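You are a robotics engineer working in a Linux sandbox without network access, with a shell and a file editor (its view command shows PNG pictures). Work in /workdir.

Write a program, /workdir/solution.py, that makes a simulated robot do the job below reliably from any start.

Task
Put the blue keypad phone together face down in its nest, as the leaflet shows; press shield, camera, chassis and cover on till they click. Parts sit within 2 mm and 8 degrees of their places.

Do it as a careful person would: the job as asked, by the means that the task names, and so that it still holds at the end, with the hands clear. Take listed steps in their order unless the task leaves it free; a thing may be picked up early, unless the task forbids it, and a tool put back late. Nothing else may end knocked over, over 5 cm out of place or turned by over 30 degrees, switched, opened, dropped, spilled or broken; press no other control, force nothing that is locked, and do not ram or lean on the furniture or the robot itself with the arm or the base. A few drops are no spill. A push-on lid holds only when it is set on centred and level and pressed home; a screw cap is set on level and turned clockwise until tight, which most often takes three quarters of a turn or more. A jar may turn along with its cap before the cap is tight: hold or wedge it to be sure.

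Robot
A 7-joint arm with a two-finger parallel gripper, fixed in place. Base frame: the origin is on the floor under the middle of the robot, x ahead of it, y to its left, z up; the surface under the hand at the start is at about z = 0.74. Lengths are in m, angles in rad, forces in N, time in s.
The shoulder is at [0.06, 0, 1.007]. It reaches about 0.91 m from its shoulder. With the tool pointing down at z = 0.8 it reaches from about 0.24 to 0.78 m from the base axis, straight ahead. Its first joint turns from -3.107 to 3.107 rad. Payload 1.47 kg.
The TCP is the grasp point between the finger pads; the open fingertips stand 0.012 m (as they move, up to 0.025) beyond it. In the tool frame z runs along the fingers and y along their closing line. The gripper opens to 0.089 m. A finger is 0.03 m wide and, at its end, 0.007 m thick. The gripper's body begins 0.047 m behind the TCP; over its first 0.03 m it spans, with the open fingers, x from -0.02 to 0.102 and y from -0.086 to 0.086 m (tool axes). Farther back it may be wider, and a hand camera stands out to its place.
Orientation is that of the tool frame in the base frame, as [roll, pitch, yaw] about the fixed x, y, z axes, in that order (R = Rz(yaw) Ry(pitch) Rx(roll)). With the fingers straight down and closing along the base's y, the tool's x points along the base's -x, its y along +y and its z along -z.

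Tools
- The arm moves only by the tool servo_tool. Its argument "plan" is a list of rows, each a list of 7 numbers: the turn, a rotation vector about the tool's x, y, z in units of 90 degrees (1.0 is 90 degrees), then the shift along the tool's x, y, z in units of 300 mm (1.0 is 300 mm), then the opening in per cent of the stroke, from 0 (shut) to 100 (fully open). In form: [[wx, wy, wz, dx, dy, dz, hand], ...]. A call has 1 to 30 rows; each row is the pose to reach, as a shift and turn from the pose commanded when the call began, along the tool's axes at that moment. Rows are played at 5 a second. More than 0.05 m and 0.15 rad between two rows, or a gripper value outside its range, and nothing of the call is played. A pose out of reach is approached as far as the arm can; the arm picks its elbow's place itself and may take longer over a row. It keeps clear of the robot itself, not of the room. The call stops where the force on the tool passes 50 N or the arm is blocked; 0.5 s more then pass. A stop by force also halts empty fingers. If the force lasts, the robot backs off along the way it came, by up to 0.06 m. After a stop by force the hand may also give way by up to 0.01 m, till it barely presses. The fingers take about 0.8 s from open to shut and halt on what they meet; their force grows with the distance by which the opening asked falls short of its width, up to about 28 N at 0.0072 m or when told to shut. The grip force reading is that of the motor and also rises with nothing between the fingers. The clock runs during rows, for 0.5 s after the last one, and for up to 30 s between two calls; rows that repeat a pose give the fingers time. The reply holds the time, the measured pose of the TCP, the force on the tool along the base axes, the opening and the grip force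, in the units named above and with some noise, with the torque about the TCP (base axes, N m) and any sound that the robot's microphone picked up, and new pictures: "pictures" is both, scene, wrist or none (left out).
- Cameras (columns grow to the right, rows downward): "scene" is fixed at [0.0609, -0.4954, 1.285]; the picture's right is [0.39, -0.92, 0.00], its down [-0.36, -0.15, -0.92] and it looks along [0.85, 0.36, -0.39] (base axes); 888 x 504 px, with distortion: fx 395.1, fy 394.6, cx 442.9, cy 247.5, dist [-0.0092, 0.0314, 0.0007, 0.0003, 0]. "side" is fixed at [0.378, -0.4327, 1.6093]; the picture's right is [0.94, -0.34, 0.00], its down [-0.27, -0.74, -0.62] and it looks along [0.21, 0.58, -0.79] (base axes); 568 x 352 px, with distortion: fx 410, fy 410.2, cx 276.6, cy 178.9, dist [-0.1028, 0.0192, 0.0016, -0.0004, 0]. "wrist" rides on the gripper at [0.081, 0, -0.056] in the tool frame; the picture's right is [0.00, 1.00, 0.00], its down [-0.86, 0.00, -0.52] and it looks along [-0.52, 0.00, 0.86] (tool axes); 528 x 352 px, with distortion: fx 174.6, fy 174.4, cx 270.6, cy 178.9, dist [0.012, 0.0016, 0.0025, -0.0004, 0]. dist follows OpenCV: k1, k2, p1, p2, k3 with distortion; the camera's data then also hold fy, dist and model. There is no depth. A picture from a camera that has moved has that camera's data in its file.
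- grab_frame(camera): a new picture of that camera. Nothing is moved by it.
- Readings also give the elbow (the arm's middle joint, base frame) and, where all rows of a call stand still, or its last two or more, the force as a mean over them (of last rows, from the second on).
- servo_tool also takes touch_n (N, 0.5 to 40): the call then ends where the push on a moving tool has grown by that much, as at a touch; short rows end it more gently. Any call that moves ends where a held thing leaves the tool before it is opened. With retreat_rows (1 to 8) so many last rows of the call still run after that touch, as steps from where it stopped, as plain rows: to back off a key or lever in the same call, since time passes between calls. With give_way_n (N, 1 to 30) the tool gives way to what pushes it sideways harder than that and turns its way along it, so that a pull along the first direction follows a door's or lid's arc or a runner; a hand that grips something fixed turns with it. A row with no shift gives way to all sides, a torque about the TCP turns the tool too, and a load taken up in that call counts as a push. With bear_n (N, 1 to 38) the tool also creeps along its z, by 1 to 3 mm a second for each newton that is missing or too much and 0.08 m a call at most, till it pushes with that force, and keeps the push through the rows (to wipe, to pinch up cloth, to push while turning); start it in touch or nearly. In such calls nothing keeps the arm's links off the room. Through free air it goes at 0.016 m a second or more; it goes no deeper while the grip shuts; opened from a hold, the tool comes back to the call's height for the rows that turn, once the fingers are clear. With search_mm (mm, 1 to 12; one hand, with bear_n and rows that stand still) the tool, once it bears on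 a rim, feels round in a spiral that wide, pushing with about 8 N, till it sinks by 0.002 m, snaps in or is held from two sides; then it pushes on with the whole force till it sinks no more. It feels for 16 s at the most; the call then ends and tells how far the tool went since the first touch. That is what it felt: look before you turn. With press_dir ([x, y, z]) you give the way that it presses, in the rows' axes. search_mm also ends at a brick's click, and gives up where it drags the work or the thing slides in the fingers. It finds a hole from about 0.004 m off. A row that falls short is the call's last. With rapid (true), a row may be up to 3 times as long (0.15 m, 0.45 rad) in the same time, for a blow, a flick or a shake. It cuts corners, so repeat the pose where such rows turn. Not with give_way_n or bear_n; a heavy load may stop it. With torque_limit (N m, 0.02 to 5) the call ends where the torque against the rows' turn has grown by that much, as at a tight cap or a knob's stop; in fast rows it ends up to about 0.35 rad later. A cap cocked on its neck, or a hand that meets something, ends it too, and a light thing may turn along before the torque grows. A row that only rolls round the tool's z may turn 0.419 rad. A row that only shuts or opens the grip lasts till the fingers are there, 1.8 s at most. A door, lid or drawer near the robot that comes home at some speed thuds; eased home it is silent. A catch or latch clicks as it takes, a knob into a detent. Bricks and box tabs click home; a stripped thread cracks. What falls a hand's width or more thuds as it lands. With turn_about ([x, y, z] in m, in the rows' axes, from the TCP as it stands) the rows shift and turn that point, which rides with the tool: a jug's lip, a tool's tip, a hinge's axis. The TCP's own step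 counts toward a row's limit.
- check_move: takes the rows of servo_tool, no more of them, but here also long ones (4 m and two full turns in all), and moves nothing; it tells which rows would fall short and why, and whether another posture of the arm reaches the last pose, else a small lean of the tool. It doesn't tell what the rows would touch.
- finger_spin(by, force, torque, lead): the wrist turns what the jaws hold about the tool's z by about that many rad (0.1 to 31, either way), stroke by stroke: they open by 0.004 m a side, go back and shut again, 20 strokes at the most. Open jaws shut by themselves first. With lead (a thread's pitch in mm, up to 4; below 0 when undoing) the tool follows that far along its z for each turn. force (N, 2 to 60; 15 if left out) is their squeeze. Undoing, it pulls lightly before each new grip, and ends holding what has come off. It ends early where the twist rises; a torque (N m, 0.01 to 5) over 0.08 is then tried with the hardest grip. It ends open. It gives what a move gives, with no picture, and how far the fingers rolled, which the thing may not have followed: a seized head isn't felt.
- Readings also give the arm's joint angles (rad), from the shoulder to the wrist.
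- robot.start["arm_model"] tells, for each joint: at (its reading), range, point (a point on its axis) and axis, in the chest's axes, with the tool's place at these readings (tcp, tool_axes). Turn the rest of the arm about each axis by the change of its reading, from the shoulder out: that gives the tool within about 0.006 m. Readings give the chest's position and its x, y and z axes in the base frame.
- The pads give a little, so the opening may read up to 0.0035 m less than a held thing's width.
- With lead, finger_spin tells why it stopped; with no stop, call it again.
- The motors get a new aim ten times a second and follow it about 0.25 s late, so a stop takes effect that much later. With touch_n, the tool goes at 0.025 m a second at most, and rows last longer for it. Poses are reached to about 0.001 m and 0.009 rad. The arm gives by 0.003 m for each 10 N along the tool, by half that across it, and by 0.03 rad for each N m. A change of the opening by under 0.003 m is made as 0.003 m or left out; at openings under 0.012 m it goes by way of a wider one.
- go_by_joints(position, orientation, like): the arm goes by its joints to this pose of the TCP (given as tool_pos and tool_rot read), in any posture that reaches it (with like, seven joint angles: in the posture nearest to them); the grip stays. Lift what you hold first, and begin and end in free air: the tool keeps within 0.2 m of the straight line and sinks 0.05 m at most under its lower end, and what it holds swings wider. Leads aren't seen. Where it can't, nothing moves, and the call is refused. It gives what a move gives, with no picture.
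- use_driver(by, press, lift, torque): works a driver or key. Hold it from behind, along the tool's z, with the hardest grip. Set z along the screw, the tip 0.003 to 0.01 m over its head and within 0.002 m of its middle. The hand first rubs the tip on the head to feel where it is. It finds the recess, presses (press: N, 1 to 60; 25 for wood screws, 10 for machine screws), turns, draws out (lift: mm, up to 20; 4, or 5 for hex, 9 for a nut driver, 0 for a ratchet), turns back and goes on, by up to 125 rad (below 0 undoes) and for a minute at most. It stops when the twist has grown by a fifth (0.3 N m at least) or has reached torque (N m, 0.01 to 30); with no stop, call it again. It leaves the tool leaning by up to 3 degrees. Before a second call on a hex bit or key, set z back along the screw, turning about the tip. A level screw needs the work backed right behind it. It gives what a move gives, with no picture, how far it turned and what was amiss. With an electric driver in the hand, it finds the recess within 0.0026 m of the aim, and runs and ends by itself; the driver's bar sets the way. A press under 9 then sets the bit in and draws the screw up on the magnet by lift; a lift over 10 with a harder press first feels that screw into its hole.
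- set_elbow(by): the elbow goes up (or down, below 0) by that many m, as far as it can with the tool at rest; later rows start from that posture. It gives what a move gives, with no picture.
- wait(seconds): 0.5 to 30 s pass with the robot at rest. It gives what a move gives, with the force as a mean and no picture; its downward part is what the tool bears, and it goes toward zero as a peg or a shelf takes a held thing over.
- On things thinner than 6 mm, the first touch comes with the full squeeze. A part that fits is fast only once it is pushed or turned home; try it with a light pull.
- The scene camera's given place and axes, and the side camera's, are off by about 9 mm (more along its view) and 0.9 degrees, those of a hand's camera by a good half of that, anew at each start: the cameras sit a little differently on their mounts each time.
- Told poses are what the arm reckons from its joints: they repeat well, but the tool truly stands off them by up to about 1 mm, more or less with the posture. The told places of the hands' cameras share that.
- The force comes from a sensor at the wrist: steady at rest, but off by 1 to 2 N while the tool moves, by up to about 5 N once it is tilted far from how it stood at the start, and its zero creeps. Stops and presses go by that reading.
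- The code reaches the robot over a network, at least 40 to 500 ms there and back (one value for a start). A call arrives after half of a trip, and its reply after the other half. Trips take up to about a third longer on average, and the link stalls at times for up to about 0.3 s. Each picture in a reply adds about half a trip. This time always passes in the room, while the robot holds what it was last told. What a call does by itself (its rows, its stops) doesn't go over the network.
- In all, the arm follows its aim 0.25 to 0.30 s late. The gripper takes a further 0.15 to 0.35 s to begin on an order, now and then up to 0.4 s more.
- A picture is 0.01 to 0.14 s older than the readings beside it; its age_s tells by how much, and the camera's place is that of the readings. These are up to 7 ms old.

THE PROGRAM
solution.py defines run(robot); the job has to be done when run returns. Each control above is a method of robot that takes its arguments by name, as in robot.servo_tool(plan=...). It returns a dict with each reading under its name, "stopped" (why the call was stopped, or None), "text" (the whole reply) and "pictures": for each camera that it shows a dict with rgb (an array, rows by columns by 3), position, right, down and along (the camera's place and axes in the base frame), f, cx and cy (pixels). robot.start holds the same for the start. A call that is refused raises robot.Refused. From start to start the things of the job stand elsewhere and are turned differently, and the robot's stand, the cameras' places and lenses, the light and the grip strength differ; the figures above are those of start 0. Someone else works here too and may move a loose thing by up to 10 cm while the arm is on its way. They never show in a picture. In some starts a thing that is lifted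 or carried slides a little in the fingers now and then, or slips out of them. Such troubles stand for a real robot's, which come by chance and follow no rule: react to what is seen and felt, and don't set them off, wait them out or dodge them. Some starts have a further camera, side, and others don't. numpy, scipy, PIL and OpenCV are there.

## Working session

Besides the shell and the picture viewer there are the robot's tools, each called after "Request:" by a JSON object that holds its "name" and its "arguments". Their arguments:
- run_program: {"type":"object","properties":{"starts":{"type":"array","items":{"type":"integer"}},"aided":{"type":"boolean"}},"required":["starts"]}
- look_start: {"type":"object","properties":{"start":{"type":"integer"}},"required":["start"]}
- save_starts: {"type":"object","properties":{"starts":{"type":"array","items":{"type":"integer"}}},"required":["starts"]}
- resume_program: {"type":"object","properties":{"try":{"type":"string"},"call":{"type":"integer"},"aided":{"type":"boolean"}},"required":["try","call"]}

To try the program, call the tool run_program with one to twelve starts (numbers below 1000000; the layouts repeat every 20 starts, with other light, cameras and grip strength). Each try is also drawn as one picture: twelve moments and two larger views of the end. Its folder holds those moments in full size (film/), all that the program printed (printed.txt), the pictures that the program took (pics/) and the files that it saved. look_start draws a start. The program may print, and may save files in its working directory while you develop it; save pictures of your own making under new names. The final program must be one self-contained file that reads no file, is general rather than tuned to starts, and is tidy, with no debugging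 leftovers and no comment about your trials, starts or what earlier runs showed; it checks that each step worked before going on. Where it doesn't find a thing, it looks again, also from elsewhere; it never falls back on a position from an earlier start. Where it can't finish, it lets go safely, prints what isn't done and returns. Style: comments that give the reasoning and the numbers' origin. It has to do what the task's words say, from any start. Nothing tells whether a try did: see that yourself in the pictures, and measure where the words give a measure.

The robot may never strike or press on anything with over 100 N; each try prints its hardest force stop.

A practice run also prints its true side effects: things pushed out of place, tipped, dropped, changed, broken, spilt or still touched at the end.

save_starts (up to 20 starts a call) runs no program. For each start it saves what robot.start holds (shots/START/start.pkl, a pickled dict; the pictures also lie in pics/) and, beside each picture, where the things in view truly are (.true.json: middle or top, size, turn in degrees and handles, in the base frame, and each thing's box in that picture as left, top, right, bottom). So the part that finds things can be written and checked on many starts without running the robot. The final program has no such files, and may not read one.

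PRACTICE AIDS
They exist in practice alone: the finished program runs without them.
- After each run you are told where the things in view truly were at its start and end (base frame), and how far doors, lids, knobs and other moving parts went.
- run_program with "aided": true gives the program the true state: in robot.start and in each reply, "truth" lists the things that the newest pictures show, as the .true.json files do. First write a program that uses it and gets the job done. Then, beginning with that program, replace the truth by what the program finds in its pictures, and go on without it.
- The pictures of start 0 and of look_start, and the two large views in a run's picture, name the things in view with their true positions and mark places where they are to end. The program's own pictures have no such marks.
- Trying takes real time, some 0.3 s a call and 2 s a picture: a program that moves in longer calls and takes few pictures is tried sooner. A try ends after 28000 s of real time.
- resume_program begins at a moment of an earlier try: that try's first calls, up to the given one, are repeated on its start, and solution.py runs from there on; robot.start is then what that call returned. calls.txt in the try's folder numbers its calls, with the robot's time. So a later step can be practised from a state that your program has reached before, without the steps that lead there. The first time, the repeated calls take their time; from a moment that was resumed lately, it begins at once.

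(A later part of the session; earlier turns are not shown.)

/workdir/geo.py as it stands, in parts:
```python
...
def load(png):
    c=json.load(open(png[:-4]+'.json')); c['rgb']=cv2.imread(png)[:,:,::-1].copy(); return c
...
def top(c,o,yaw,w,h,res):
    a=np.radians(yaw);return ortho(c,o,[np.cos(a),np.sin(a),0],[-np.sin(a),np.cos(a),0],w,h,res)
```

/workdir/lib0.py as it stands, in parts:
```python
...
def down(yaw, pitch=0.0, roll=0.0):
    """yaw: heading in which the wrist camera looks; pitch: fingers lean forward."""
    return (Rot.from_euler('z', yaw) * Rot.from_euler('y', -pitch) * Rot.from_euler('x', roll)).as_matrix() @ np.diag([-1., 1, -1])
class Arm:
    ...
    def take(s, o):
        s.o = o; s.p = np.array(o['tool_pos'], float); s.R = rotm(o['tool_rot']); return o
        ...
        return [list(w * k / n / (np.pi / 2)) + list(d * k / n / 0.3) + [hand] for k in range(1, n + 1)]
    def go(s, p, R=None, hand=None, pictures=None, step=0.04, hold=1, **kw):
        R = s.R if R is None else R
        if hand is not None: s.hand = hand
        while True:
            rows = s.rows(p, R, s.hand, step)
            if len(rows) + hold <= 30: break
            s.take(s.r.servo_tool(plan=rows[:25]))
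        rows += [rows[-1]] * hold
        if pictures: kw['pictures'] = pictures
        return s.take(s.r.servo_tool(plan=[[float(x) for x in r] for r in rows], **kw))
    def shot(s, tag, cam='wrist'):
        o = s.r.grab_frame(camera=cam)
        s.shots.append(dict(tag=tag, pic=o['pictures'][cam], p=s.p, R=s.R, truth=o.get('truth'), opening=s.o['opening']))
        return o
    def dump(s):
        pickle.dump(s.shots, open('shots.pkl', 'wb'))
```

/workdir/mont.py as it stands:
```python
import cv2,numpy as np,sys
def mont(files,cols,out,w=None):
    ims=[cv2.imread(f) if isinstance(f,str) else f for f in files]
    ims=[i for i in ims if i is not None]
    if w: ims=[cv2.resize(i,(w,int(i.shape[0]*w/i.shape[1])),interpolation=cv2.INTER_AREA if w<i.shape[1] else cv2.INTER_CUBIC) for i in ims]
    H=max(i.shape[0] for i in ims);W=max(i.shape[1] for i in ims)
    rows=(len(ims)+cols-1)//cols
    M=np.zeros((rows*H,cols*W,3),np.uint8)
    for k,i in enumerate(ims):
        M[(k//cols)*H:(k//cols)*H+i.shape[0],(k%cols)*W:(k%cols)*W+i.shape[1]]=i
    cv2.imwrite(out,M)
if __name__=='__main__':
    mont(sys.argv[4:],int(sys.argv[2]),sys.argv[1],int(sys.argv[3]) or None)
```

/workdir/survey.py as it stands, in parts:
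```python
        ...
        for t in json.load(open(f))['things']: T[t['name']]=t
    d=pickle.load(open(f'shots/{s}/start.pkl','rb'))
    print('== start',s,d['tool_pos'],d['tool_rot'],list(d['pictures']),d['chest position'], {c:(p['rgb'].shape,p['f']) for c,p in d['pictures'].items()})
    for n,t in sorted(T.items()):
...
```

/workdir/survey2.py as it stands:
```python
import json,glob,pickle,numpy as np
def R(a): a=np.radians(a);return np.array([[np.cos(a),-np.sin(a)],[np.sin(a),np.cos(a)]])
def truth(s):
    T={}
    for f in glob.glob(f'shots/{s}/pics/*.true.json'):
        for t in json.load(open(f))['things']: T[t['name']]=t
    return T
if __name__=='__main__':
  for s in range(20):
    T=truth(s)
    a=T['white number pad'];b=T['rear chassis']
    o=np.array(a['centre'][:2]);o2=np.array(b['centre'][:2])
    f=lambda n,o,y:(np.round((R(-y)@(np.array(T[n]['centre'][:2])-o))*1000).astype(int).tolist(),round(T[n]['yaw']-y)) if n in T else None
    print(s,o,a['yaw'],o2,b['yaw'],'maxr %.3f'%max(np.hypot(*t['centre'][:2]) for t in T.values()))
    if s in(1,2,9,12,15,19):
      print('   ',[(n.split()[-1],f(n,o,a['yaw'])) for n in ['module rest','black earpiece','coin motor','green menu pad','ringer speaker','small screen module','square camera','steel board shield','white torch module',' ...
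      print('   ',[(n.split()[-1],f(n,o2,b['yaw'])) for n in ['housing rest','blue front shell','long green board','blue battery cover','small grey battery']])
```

View /workdir/v/a.png

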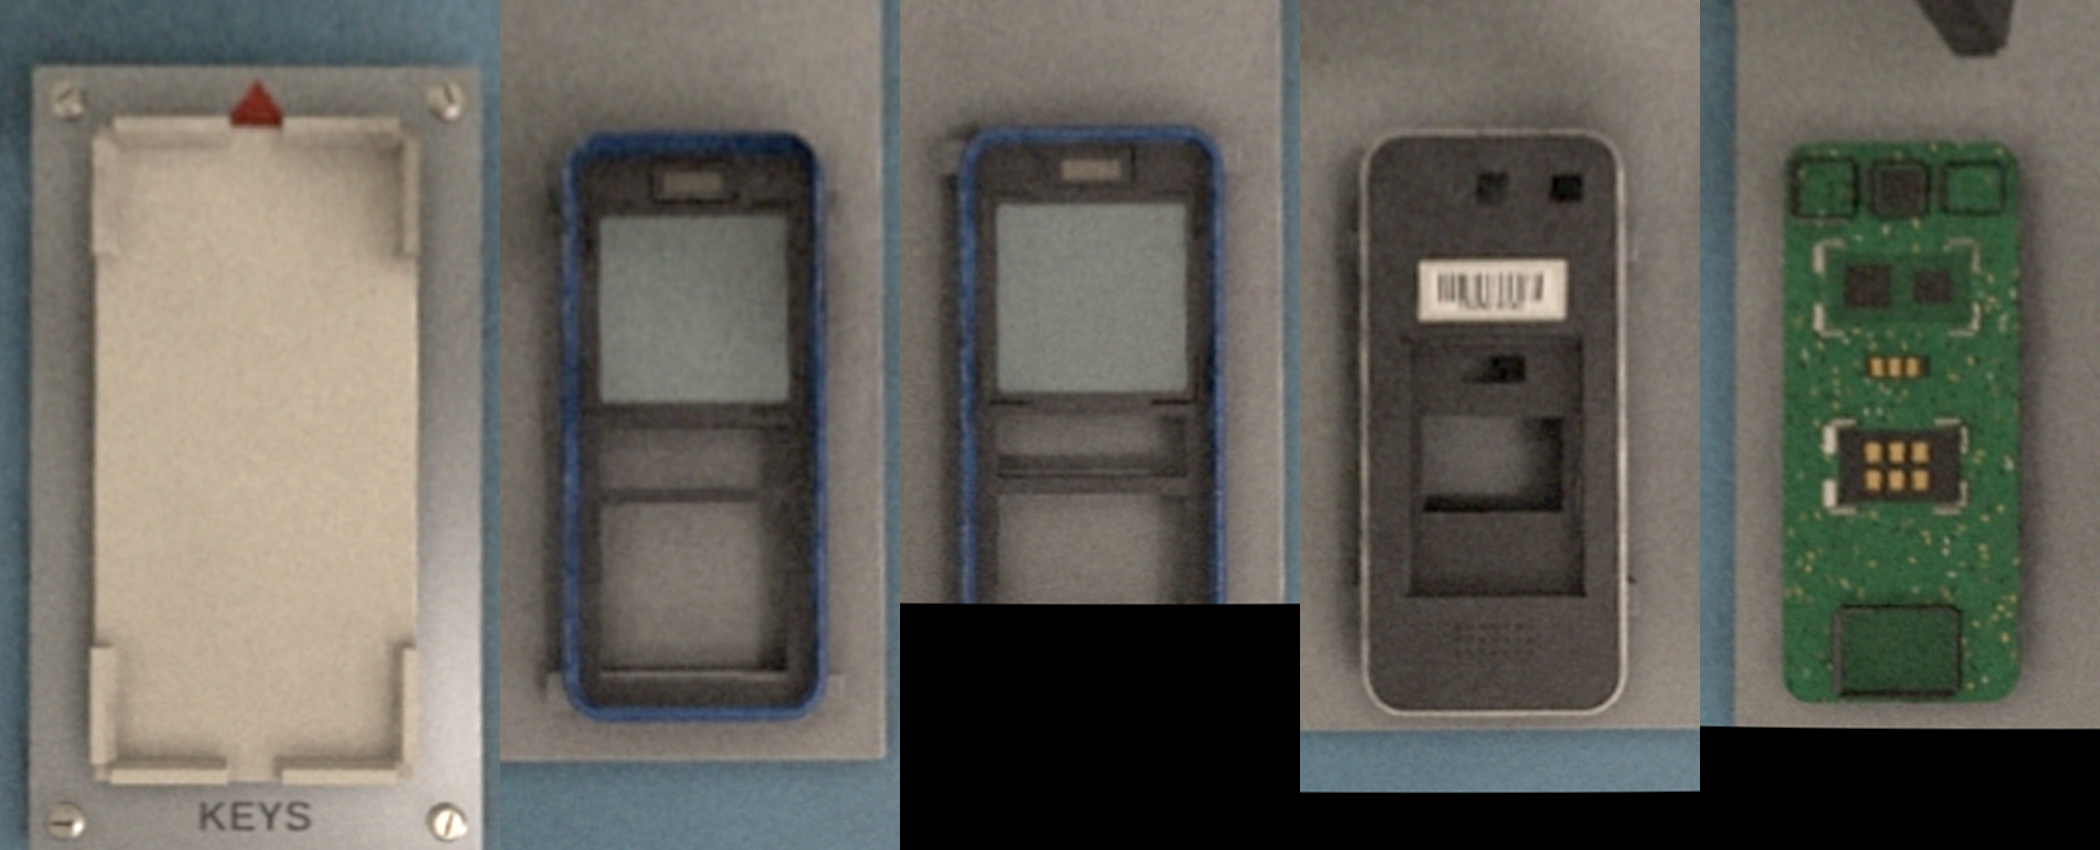

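View /workdir/v/b.png

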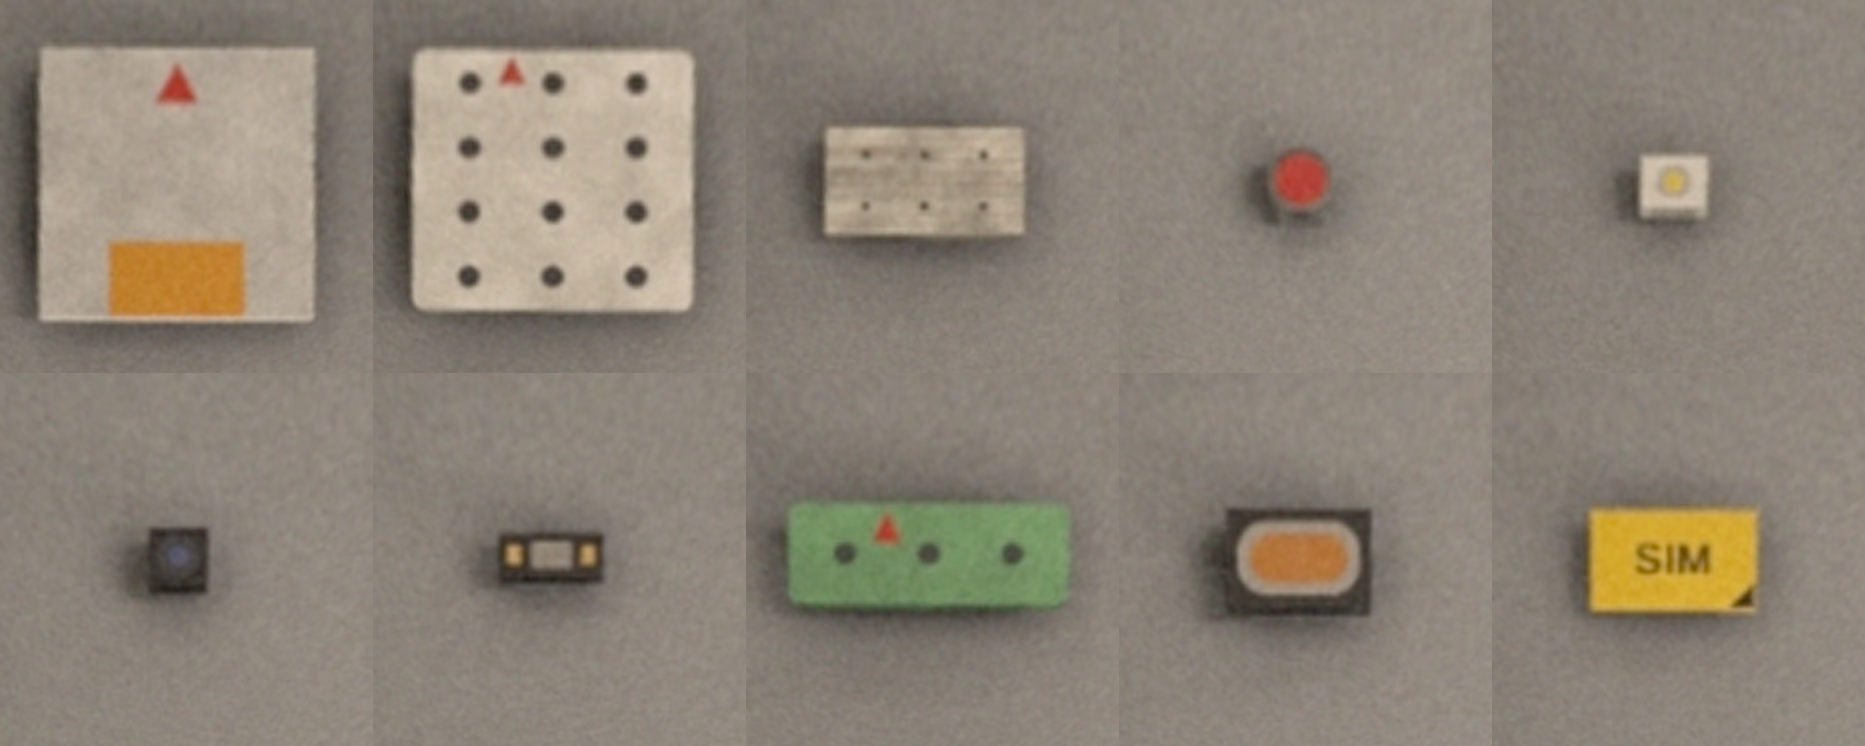

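```bash
cd /workdir; python3 - <<'E'
from geo import *
from mont import mont
from survey2 import truth
ims=[]
for s in range(20):
    d=pickle.load(open(f'shots/{s}/start.pkl','rb'));T=truth(s)
    sh=np.array(d['arm_model']['point'][0])+d['chest position']
    dist={n.split()[-1] if n!='small screen module' else 'screen':round(float(np.hypot(*(np.array(t['centre'][:2])-sh[:2]))),3) for n,t in T.items() if 'rest' not in n}
    print(s,np.round(sh,3),{k:v for k,v in dist.items() if v>0.70})
    c=d['pictures']['side']
    im=top(c,[0.5,0.25,0.75],-90,1.3,0.9,0.0027)[:,:,::-1].copy()
    im=np.clip(im*(110/np.median(im[im>0])),0,255).astype(np.uint8)
    px=lambda x,y:(int((0.25+0.65-y)/0.0027),int((0.5+0.45-x)/0.0027))
    cv2.circle(im,px(*sh[:2]),int(0.72/0.0027),(0,0,255),1);cv2.putText(im,str(s),(5,20),0,0.7,(0,255,255),2)
    ims.append(im)
mont(ims,4,'v/a.png')
E
```

```text
0 [0.06  0.    1.007] {'battery': 0.723, 'cover': 0.766}
1 [ 0.06  -0.     1.007] {'board': 0.701, 'screen': 0.751, 'battery': 0.733, 'shield': 0.771, 'cover': 0.79}
2 [0.06  0.    1.007] {}
3 [0.06  0.    1.007] {'shield': 0.705, 'cover': 0.748}
4 [0.06  0.    1.007] {'battery': 0.726, 'shield': 0.731, 'cover': 0.775}
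5 [0.06  0.    1.007] {'shield': 0.721, 'cover': 0.721}
6 [0.06  0.    1.007] {'board': 0.733, 'battery': 0.702, 'shield': 0.73, 'cover': 0.789}
7 [0.06  0.    1.007] {'screen': 0.745, 'battery': 0.786, 'shield': 0.763, 'cover': 0.808}
8 [0.06  0.    1.007] {}
9 [0.06  0.    1.007] {'shield': 0.743}
10 [0.06  0.    1.007] {}
11 [0.06  0.    1.007] {}
12 [0.06  0.    1.007] {'board': 0.704, 'battery': 0.748, 'cover': 0.798}
13 [ 0.06  -0.     1.007] {'cover': 0.729}
14 [ 0.06  -0.     1.007] {}
15 [0.06  0.    1.007] {'battery': 0.778, 'shield': 0.752, 'cover': 0.809}
16 [0.06  0.    1.007] {'board': 0.716, 'battery': 0.773, 'cover': 0.817}
17 [0.06  0.    1.007] {'shield': 0.76, 'cover': 0.711}
18 [0.06  0.    1.007] {'cover': 0.722}
19 [ 0.06  -0.     1.007] {'board': 0.71, 'shield': 0.712, 'cover': 0.775}
```

View /workdir/v/a.png

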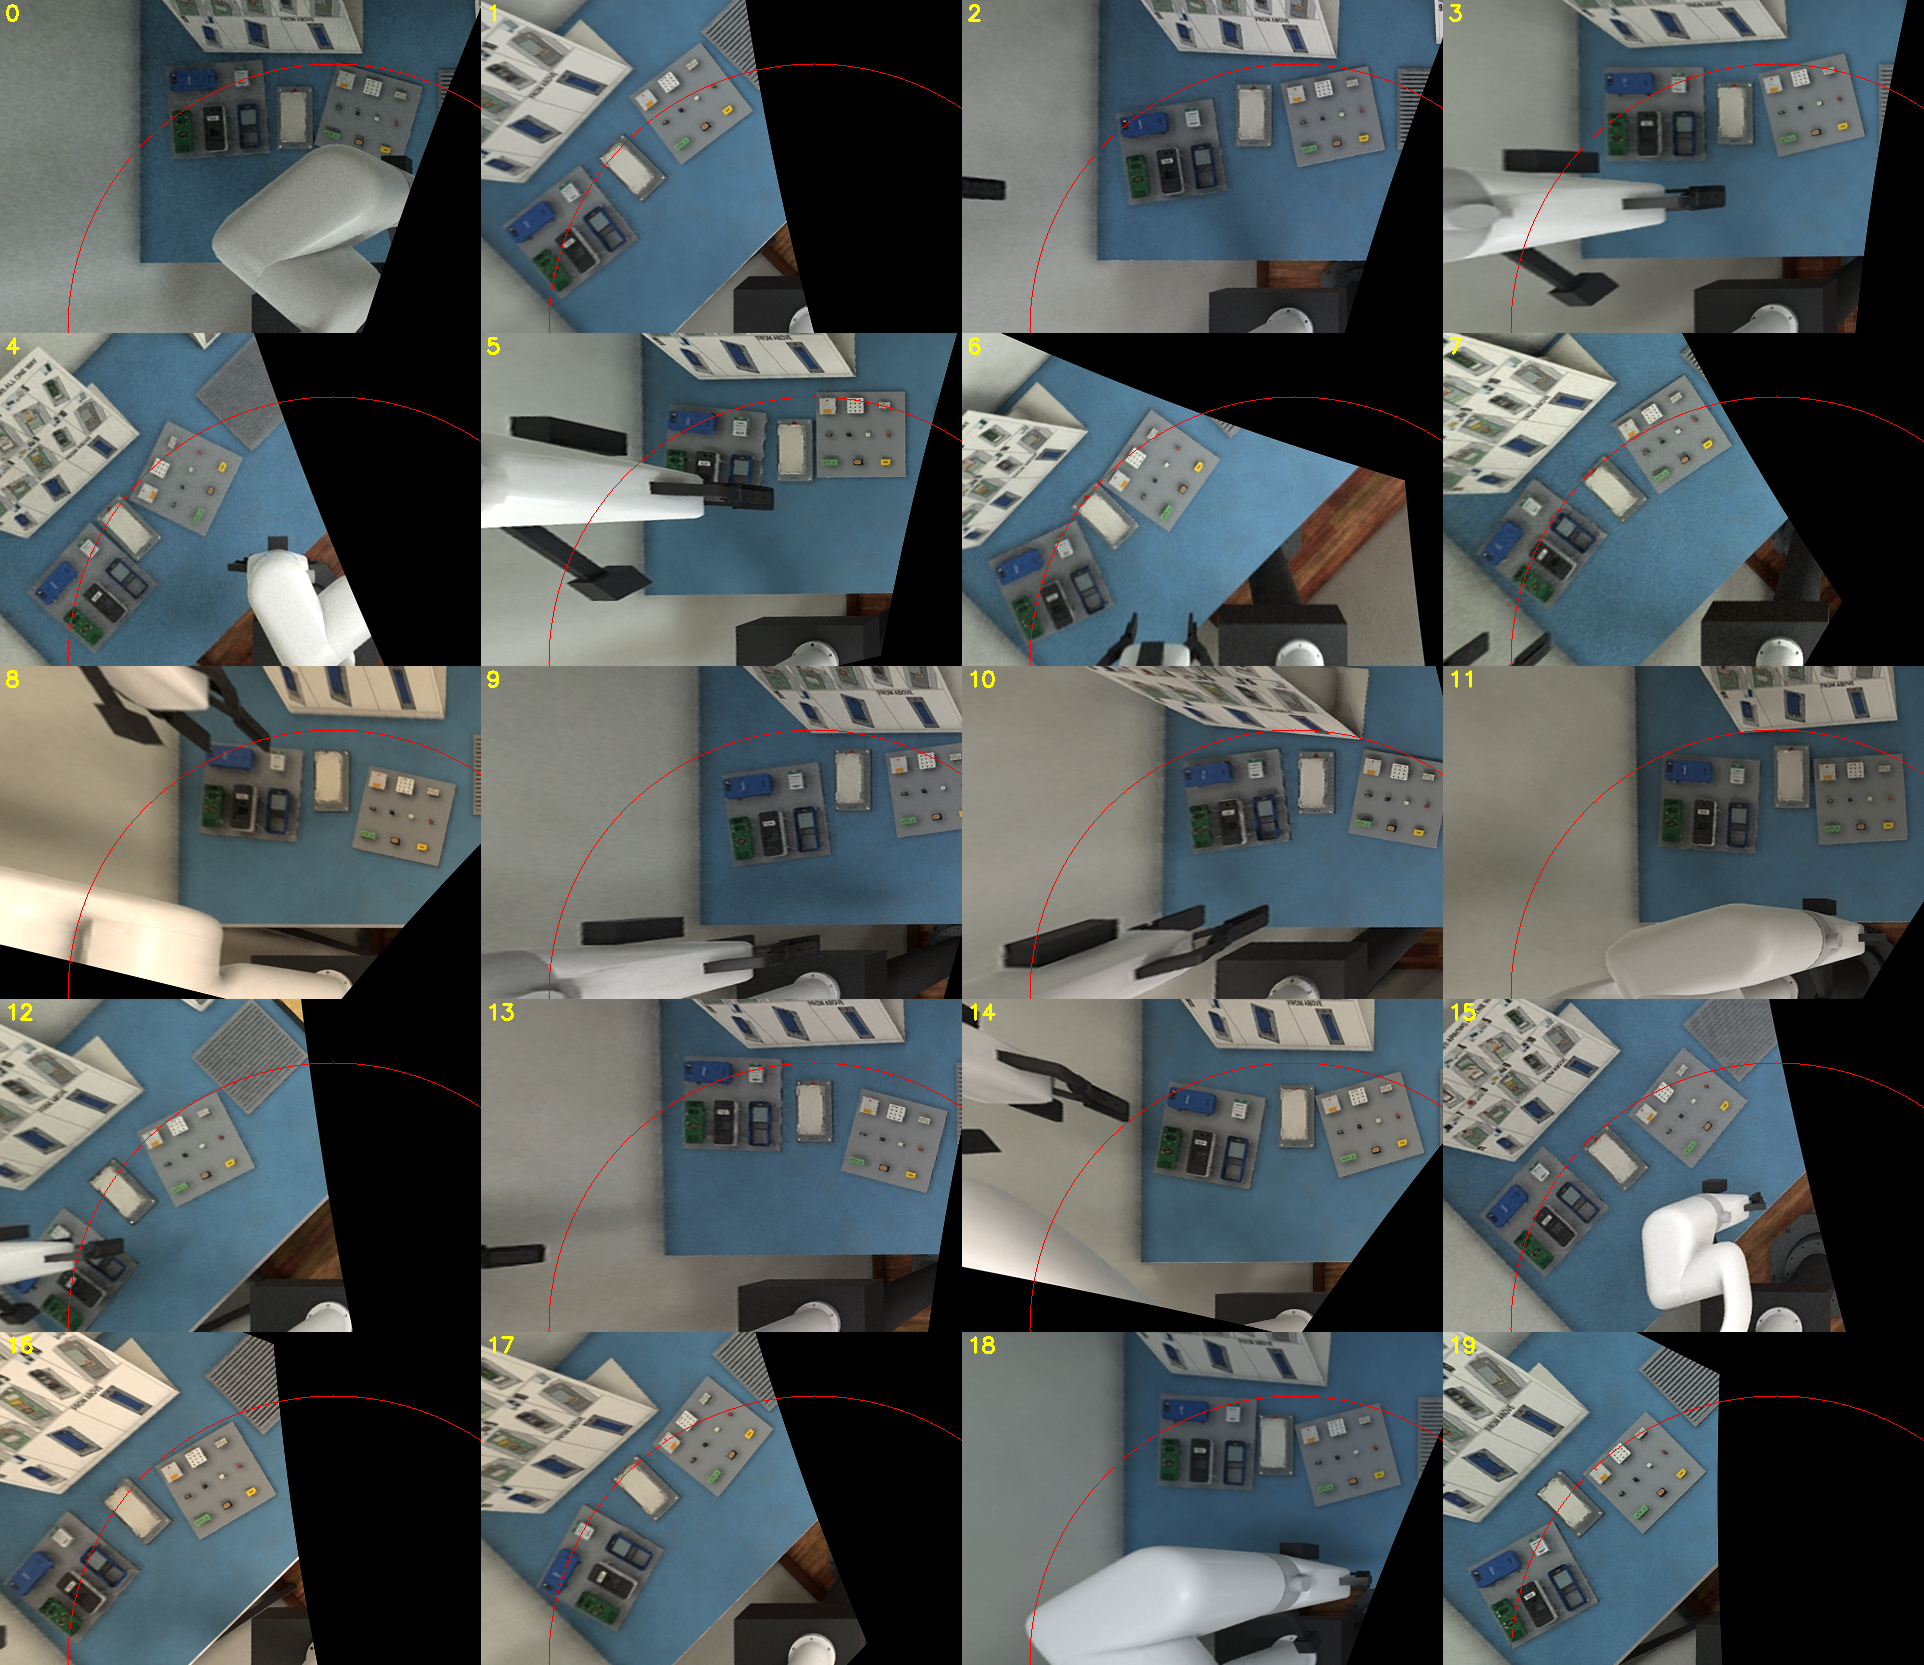

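```bash
cd /workdir
cat lib0.py > solution.py; cat >> solution.py <<'E'

def run(robot):
    a = Arm(robot)
    R=down(0)
    a.go((0.42,0,0.80),R,hold=3)
    def rel(d,hand=100,hold=0,n=1,**kw):
        d=R.T@np.array(d)/0.3
        rows=[[0,0,0]+[float(x) for x in d*k/n]+[hand] for k in range(1,n+1)]
        return a.take(robot.servo_tool(plan=rows+[rows[-1]]*hold,**kw))
    p0=a.p.copy(); c=np.zeros(3)
    print('start',a.p,a.o['tool_rot'])
    seq=[(0,0,0)]*3+[(0.0002,0,0)]*5+[(0,0.0002,0)]*5+[(0,0,-0.0002)]*5+[(0.02,0,0),(0,0,0),(-0.02,0,0),(0,0,0),(0,0.02,0),(0,0,0),(0,-0.02,0),(0,0,0),(0,0,0.02),(0,0,0),(0,0,-0.02),(0,0,0),(0,0,0)]
    for d in seq:
        o=rel(d); c+=d
        print(np.round(np.array(d)*1000,1),np.round((a.p-p0-c)*1000,1),o['tool_rot'],o['time'])
    for k in range(3):
        o=a.take(robot.wait(seconds=0.5)); print('wait',np.round((a.p-p0-c)*1000,1),o['contact_force'])
    for hand in (100,80,60,47,35,25,15,8,0):
        a.go((0.42,0,0.775),R,hand=hand,hold=5)
        a.shot(f'f{hand}')
        f0=a.o['contact_force']
        o=rel((0,0,-0.03),hand,n=20,touch_n=2.0)
        print(hand,'open',o['opening'],o['grip_force'],'z',o['tool_pos'],o['contact_force'],f0,o['stopped'])
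        if hand in(100,0): print(o['text'])
        o=a.take(robot.wait(seconds=0.5)); print('    wait',o['tool_pos'],o['contact_force'])
        for k in range(3):
            o=rel((0,0,-0.0005),hand,hold=2); print('    push',o['tool_pos'],o['contact_force'],o['opening'],o['moment'])
    a.go((0.42,0,0.80),R)
    a.dump()
E
```

```text
(no output)
```

Request:
{"name": "run_program", "arguments": {"starts": [8]}}

```text
start 8: the program ran to its end; ended at 113 s after 99 calls; force stops 0; side effects: none; picture: runs/005_start8/film.png
truly, at the start (base frame, m): blue front shell middle [0.545, 0.129, 0.756], turned -95.0 degrees; white number pad middle [0.615, -0.21, 0.755], turned -102.0 degrees; green menu pad middle [0.483, -0.11, 0.755], turned -102.0 degrees; long green board middle [0.559, 0.305, 0.754], turned -95.0 degrees; small screen module middle [0.631, -0.137, 0.754], turned -102.0 degrees; black earpiece middle [0.555, -0.123, 0.754], turned -102.0 degrees; white torch module middle [0.533, -0.226, 0.755], turned -102.0 degrees; coin motor middle [0.522, -0.277, 0.755], turned -102.0 degrees; ringer speaker middle [0.468, -0.184, 0.755], turned -102.0 degrees; yellow sim card middle [0.453, -0.254, 0.753], turned -102.0 degrees; small grey battery middle [0.678, 0.127, 0.756], turned -95.0 degrees; steel board shield middle [0.599, -0.286, 0.755], turned -102.0 degrees; square camera middle [0.544, -0.175, 0.755], turned -102.0 degrees; rear chassis middle [0.552, 0.217, 0.757], turned -95.0 degrees; blue battery cover middle [0.689, 0.256, 0.756], turned -5.0 degrees; module rest middle [0.544, -0.2, 0.746], turned -102.0 degrees
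truly, at the end (base frame, m): blue front shell middle [0.545, 0.129, 0.756], turned -95.0 degrees; white number pad middle [0.615, -0.21, 0.755], turned -102.0 degrees; green menu pad middle [0.483, -0.11, 0.755], turned -102.0 degrees; long green board middle [0.559, 0.305, 0.754], turned -95.0 degrees; small screen module middle [0.631, -0.137, 0.754], turned -102.0 degrees; black earpiece middle [0.555, -0.123, 0.754], turned -102.0 degrees; white torch module middle [0.533, -0.226, 0.755], turned -102.0 degrees; coin motor middle [0.522, -0.277, 0.755], turned -102.0 degrees; ringer speaker middle [0.468, -0.184, 0.755], turned -102.0 degrees; yellow sim card middle [0.453, -0.254, 0.753], turned -102.0 degrees; small grey battery middle [0.678, 0.127, 0.756], turned -95.0 degrees; steel board shield middle [0.599, -0.286, 0.755], turned -102.0 degrees; square camera middle [0.544, -0.175, 0.755], turned -102.0 degrees; rear chassis middle [0.552, 0.217, 0.757], turned -95.0 degrees; blue battery cover middle [0.689, 0.256, 0.756], turned -5.0 degrees; module rest middle [0.544, -0.2, 0.746], turned -102.0 degrees
n row 7: the force on the tool changed by as much as was asked; the commanded pose now lies on the row's line, as far along as the tool got
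    wait [0.4197, 0.0002, 0.765] [-0.1, 0.0, 0.5]
    push [0.4197, 0.0002, 0.765] [0.1, 0.0, 0.4] 0.0225 [0.0, 0.01, -0.01]
    push [0.4197, 0.0002, 0.7649] [-0.8, 0.4, 3.1] 0.0225 [0.01, 0.0, 0.02]
    push [0.4197, 0.0002, 0.7649] [-0.8, 0.4, 3.1] 0.0225 [0.01, 0.0, 0.0]
15 open 0.0132 0.1 z [0.4199, -0.0001, 0.7653] [0.0, 0.0, 0.4] [0.2, 0.1, 0.2] stopped in row 8: the force on the tool changed by as much as was asked; the commanded pose now lies on the row's line, as far along as the tool got
    wait [0.4198, -0.0001, 0.7653] [0.0, 0.0, 0.5]
    push [0.4198, -0.0001, 0.7653] [0.0, 0.0, 0.4] 0.0132 [0.0, 0.0, 0.0]
    push [0.4203, 0.0001, 0.7652] [-0.5, 0.3, 2.9] 0.0132 [0.01, 0.05, 0.01]
    push [0.4203, 0.0001, 0.7652] [-0.5, 0.3, 2.9] 0.0132 [0.0, 0.04, 0.0]
8 open 0.0063 0.0 z [0.4198, 0.0001, 0.7648] [0.1, -0.1, 0.4] [0.1, 0.0, 0.2] stopped in row 8: the force on the tool changed by as much as was asked; the commanded pose now lies on the row's line, as far along as the tool got
    wait [0.4197, 0.0001, 0.7648] [-0.1, 0.0, 0.4]
    push [0.4197, 0.0001, 0.7648] [-0.1, -0.1, 0.3] 0.0063 [0.0, 0.0, 0.0]
    push [0.4197, 0.0001, 0.7648] [-0.8, 0.2, 2.9] 0.0063 [0.01, 0.04, 0.01]
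    push [0.4197, 0.0001, 0.7648] [-0.8, 0.1, 2.9] 0.0063 [0.02, 0.03, 0.0]
0 open 0.0 15.4 z [0.4203, -0.0001, 0.7643] [0.1, 0.0, 0.3] [-0.2, 0.0, 0.2] stopped in row 8: the force on the tool changed by as much as was asked; the commanded pose now lies on the row's line, as far along as the tool got
time: 107.7
tool_pos: [0.4203, -0.0001, 0.7643]
tool_rot: [3.142, 0.0, -3.135]
contact_force: [0.1, 0.0, 0.3]
moment: [0.0, 0.01, 0.01]
opening: 0.0
grip_force: 15.4
joint angles: [-1.592, -0.983, 1.676, 2.534, 1.281, 1.04, 2.262]
elbow: [0.1171, 0.2462, 1.1652]
joints allow a turn about the tool's z of: [0.698, -5.934]
chest position: [0.0, 0.0001, 1.0071]
chest axes: [[1.0, 0.0, 0.0], [0.0, 1.0, 0.0], [0.0, 0.0, 1.0]]
stopped in row 8: the force on the tool changed by as much as was asked; the commanded pose now lies on the row's line, as far along as the tool got
    wait [0.4202, -0.0001, 0.7643] [0.1, -0.1, 0.4]
    push [0.4202, -0.0001, 0.7643] [0.0, -0.2, 0.4] 0.0 [0.01, 0.01, 0.0]
    push [0.4202, -0.0001, 0.7643] [-0.8, 0.3, 3.0] 0.0 [0.0, 0.03, 0.0]
    push [0.4202, -0.0001, 0.7643] [-0.8, 0.2, 3.0] 0.0 [0.02, 0.03, 0.01]
```

```bash
cd /workdir; cat $(ls -d runs/* | tail -1)/printed.txt
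```

```text
start [ 4.193e-01 -5.000e-04  8.001e-01] [-3.142, 0.0, -3.14]
[0 0 0] [0.1 0.1 0.1] [-3.142, 0.0, -3.14] 3.2
[0 0 0] [0.1 0.1 0.1] [-3.142, 0.0, -3.14] 4.0
[0 0 0] [0.1 0.1 0.1] [-3.142, 0.0, -3.14] 4.9
[0.2 0.  0. ] [0.8 0.5 0.1] [-3.142, 0.0, -3.14] 5.7
[0.2 0.  0. ] [0.6 0.5 0.1] [-3.142, 0.0, -3.14] 6.5
[0.2 0.  0. ] [0.4 0.5 0.1] [-3.142, 0.0, -3.14] 7.3
[0.2 0.  0. ] [0.2 0.5 0.1] [-3.142, 0.0, -3.14] 8.1
[0.2 0.  0. ] [0.8 1.2 0.2] [-3.142, 0.0, -3.14] 8.9
[0.  0.2 0. ] [0.7 0.9 0.2] [-3.142, 0.0, -3.14] 9.7
[0.  0.2 0. ] [0.7 0.7 0.2] [-3.142, 0.0, -3.14] 10.5
[0.  0.2 0. ] [0.7 0.5 0.2] [-3.142, 0.0, -3.14] 11.3
[0.  0.2 0. ] [0.7 0.3 0.2] [-3.142, 0.0, -3.14] 12.2
[0.  0.2 0. ] [0.7 0.1 0.2] [-3.142, 0.0, -3.14] 13.0
[ 0.   0.  -0.2] [0.7 0.1 0.4] [-3.142, 0.0, -3.14] 13.8
[ 0.   0.  -0.2] [0.7 0.1 0.6] [-3.142, 0.0, -3.14] 14.6
[ 0.   0.  -0.2] [ 0.2  0.8 -0.5] [-3.142, 0.0, -3.14] 15.4
[ 0.   0.  -0.2] [ 0.2  0.7 -0.2] [-3.142, 0.0, -3.14] 16.2
[ 0.   0.  -0.2] [ 0.2  0.8 -0. ] [-3.142, 0.0, -3.14] 17.0
[20.  0.  0.] [ 0.4  0.4 -0. ] [-3.142, -0.001, -3.14] 17.8
[0 0 0] [ 0.1  0.3 -0. ] [-3.142, 0.0, -3.14] 18.6
[-20.   0.   0.] [ 0.3  0.5 -0. ] [-3.142, 0.002, -3.142] 19.4
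[0 0 0] [ 0.6  0.8 -0. ] [-3.142, 0.0, -3.14] 20.2
[ 0. 20.  0.] [ 0.7  0.9 -0.1] [-3.14, 0.0, -3.142] 21.0
[0 0 0] [ 0.7  0.6 -0.1] [-3.142, 0.0, -3.14] 21.9
[  0. -20.   0.] [0.5 0.6 0.2] [3.14, 0.0, -3.142] 22.7
[0 0 0] [0.6 0.8 0.2] [-3.142, 0.0, -3.14] 23.5
[ 0.  0. 20.] [0.7 0.6 0.1] [-3.142, 0.002, -3.14] 24.3
[0 0 0] [ 0.7  0.5 -0.1] [-3.142, 0.0, -3.14] 25.1
[  0.   0. -20.] [ 0.3 -0.   0.2] [-3.142, 0.0, -3.142] 25.9
[0 0 0] [0.2 0.2 0.2] [-3.142, 0.0, -3.14] 26.8
[0 0 0] [0.3 0.3 0.3] [-3.142, 0.0, -3.14] 27.6
wait [0.3 0.3 0.2] [0.2, 0.0, 0.2]
wait [0.3 0.3 0.2] [0.2, 0.0, 0.3]
wait [0.3 0.3 0.2] [0.3, 0.0, 0.3]
100 open 0.0888 0.2 z [0.4207, 0.0001, 0.7524] [0.2, 0.2, 0.5] [0.0, 0.1, 0.0] stopped in row 17: the force on the tool changed by as much as was asked; the commanded pose now lies on the row's line, as far along as the tool got
time: 36.6
tool_pos: [0.4207, 0.0001, 0.7524]
tool_rot: [-3.142, 0.0, -3.14]
contact_force: [0.2, 0.2, 0.5]
moment: [-0.04, 0.03, 0.0]
opening: 0.0888
grip_force: 0.2
joint angles: [-1.614, -1.023, 1.714, 2.525, 1.337, 1.052, 2.244]
elbow: [0.1228, 0.2511, 1.1529]
joints allow a turn about the tool's z of: [0.698, -5.934]
chest position: [0.0, 0.0001, 1.0071]
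chest axes: [[1.0, 0.0, 0.0], [0.0, 1.0, 0.0], [0.0, 0.0, 1.0]]
stopped in row 17: the force on the tool changed by as much as was asked; the commanded pose now lies on the row's line, as far along as the tool got
    wait [0.4206, 0.0001, 0.7524] [0.2, 0.2, 0.3]
    push [0.4206, 0.0001, 0.7524] [0.2, 0.2, 0.3] 0.0888 [-0.04, 0.03, 0.0]
    push [0.4206, 0.0001, 0.7524] [-0.6, 0.5, 2.9] 0.0888 [-0.04, 0.05, 0.01]
    push [0.4206, 0.0001, 0.7524] [-0.7, 0.5, 2.9] 0.0888 [-0.03, 0.02, 0.01]
80 open 0.0708 0.1 z [0.42, -0.0, 0.7583] [0.2, 0.2, 0.4] [0.2, 0.2, 0.0] stopped in row 12: the force on the tool changed by as much as was asked; the commanded pose now lies on the row's line, as far along as the tool got
    wait [0.4199, -0.0001, 0.7583] [0.0, 0.3, 0.3]
    push [0.4199, -0.0001, 0.7583] [0.1, 0.3, 0.3] 0.0708 [-0.04, 0.02, 0.01]
    push [0.42, -0.0001, 0.7582] [-0.7, 0.4, 2.8] 0.0708 [-0.02, 0.06, 0.01]
    push [0.42, -0.0001, 0.7582] [-0.6, 0.5, 2.9] 0.0708 [-0.03, 0.07, 0.01]
60 open 0.0531 0.1 z [0.4198, 0.0006, 0.7622] [0.0, 0.2, 0.6] [0.2, 0.1, 0.3] stopped in row 10: the force on the tool changed by as much as was asked; the commanded pose now lies on the row's line, as far along as the tool got
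    wait [0.4198, 0.0006, 0.7622] [0.1, 0.3, 0.5]
    push [0.4198, 0.0006, 0.7622] [0.2, 0.2, 0.4] 0.0531 [-0.02, 0.03, 0.0]
    push [0.4198, 0.0005, 0.7622] [-0.7, 0.5, 3.0] 0.0531 [-0.02, 0.02, 0.01]
    push [0.4198, 0.0006, 0.7622] [-0.7, 0.6, 2.9] 0.0531 [-0.04, 0.02, 0.0]
47 open 0.0411 0.0 z [0.4197, -0.0004, 0.7639] [0.0, 0.2, 0.5] [0.0, 0.1, 0.1] stopped in row 8: the force on the tool changed by as much as was asked; the commanded pose now lies on the row's line, as far along as the tool got
    wait [0.4197, -0.0004, 0.7639] [0.2, 0.1, 0.3]
    push [0.4197, -0.0004, 0.7639] [0.2, 0.2, 0.3] 0.0411 [-0.03, 0.02, 0.0]
    push [0.4197, -0.0004, 0.7639] [-0.8, 0.6, 2.9] 0.0411 [-0.04, 0.03, 0.0]
    push [0.4197, -0.0004, 0.7639] [-0.7, 0.5, 2.9] 0.0411 [-0.02, 0.04, -0.01]
35 open 0.0312 0.1 z [0.4203, -0.0003, 0.765] [0.1, 0.0, 0.4] [0.1, 0.1, 0.2] stopped in row 8: the force on the tool changed by as much as was asked; the commanded pose now lies on the row's line, as far along as the tool got
    wait [0.4203, -0.0002, 0.765] [0.1, 0.0, 0.3]
    push [0.4203, -0.0002, 0.765] [0.1, 0.0, 0.3] 0.0312 [0.0, 0.02, 0.0]
    push [0.4203, -0.0002, 0.765] [-0.6, 0.3, 2.9] 0.0312 [0.0, 0.03, 0.0]
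    push [0.4203, -0.0002, 0.765] [-0.6, 0.4, 2.9] 0.0312 [-0.01, 0.03, -0.01]
25 open 0.0225 0.2 z [0.4197, 0.0002, 0.765] [0.0, 0.1, 0.6] [0.1, 0.0, 0.3] stopped in row 7: the force on the tool changed by as much as was asked; the commanded pose now lies on the row's line, as far along as the tool got
    wait [0.4197, 0.0002, 0.765] [-0.1, 0.0, 0.5]
    push [0.4197, 0.0002, 0.765] [0.1, 0.0, 0.4] 0.0225 [0.0, 0.01, -0.01]
    push [0.4197, 0.0002, 0.7649] [-0.8, 0.4, 3.1] 0.0225 [0.01, 0.0, 0.02]
    push [0.4197, 0.0002, 0.7649] [-0.8, 0.4, 3.1] 0.0225 [0.01, 0.0, 0.0]
15 open 0.0132 0.1 z [0.4199, -0.0001, 0.7653] [0.0, 0.0, 0.4] [0.2, 0.1, 0.2] stopped in row 8: the force on the tool changed by as much as was asked; the commanded pose now lies on the row's line, as far along as the tool got
    wait [0.4198, -0.0001, 0.7653] [0.0, 0.0, 0.5]
    push [0.4198, -0.0001, 0.7653] [0.0, 0.0, 0.4] 0.0132 [0.0, 0.0, 0.0]
    push [0.4203, 0.0001, 0.7652] [-0.5, 0.3, 2.9] 0.0132 [0.01, 0.05, 0.01]
    push [0.4203, 0.0001, 0.7652] [-0.5, 0.3, 2.9] 0.0132 [0.0, 0.04, 0.0]
8 open 0.0063 0.0 z [0.4198, 0.0001, 0.7648] [0.1, -0.1, 0.4] [0.1, 0.0, 0.2] stopped in row 8: the force on the tool changed by as much as was asked; the commanded pose now lies on the row's line, as far along as the tool got
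    wait [0.4197, 0.0001, 0.7648] [-0.1, 0.0, 0.4]
    push [0.4197, 0.0001, 0.7648] [-0.1, -0.1, 0.3] 0.0063 [0.0, 0.0, 0.0]
    push [0.4197, 0.0001, 0.7648] [-0.8, 0.2, 2.9] 0.0063 [0.01, 0.04, 0.01]
    push [0.4197, 0.0001, 0.7648] [-0.8, 0.1, 2.9] 0.0063 [0.02, 0.03, 0.0]
0 open 0.0 15.4 z [0.4203, -0.0001, 0.7643] [0.1, 0.0, 0.3] [-0.2, 0.0, 0.2] stopped in row 8: the force on the tool changed by as much as was asked; the commanded pose now lies on the row's line, as far along as the tool got
time: 107.7
tool_pos: [0.4203, -0.0001, 0.7643]
tool_rot: [3.142, 0.0, -3.135]
contact_force: [0.1, 0.0, 0.3]
moment: [0.0, 0.01, 0.01]
opening: 0.0
grip_force: 15.4
joint angles: [-1.592, -0.983, 1.676, 2.534, 1.281, 1.04, 2.262]
elbow: [0.1171, 0.2462, 1.1652]
joints allow a turn about the tool's z of: [0.698, -5.934]
chest position: [0.0, 0.0001, 1.0071]
chest axes: [[1.0, 0.0, 0.0], [0.0, 1.0, 0.0], [0.0, 0.0, 1.0]]
stopped in row 8: the force on the tool changed by as much as was asked; the commanded pose now lies on the row's line, as far along as the tool got
    wait [0.4202, -0.0001, 0.7643] [0.1, -0.1, 0.4]
    push [0.4202, -0.0001, 0.7643] [0.0, -0.2, 0.4] 0.0 [0.01, 0.01, 0.0]
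    push [0.4202, -0.0001, 0.7643] [-0.8, 0.3, 3.0] 0.0 [0.0, 0.03, 0.0]
    push [0.4202, -0.0001, 0.7643] [-0.8, 0.2, 3.0] 0.0 [0.02, 0.03, 0.01]
```

```bash
cd /workdir
python3 - <<'E'
from geo import *
from mont import mont
L=pickle.load(open('runs/005_start8/shots.pkl','rb'))
br=lambda im:np.clip(255*(im[:,:,::-1]/255*2.0)**0.7,0,255).astype(np.uint8)
mont([br(L[i]['pic']['rgb'][170:352,150:390][::-1,::-1]) for i in (0,2,3,5,6,8)],3,'v/a.png',660)
E
cat lib0.py > solution.py; cat >> solution.py <<'E'

def run(robot):
    a = Arm(robot)
    R=down(0.3)
    a.go((0.70,0.1,0.82),R,hold=3)
    def rel(d,hand=100,hold=0,n=1,**kw):
        d=R.T@np.array(d)/0.3
        rows=[[0,0,0]+[float(x) for x in d*k/n]+[hand] for k in range(1,n+1)]
        return a.take(robot.servo_tool(plan=rows+[rows[-1]]*hold,**kw))
    p0=np.array((0.70,0.1,0.82)); c=np.zeros(3)
    rng=np.random.default_rng(0); out=[]
    seq=[(0.0002,0,0)]*12+[(0,0.0002,0)]*12+[(0,0,-0.0002)]*12+[(0,0,0.003),(0,0,-0.003)]*5
    for k in range(40): seq.append(rng.uniform(-0.002,0.002,3))
    for d in seq:
        o=rel(d,hold=1); c+=d
        out.append(np.r_[np.array(d)*1000,(a.p-p0-c)*1000,Rot.from_matrix(R.T@a.R).as_rotvec()*1000,o['joint angles']])
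    np.save('steps.npy',out)
    for k in range(3):
        o=robot.set_elbow(by=0.05); print(o['joint angles'],o['elbow'],o['tool_pos'],o['text'][:200])
E
```

```text
(no output)
```

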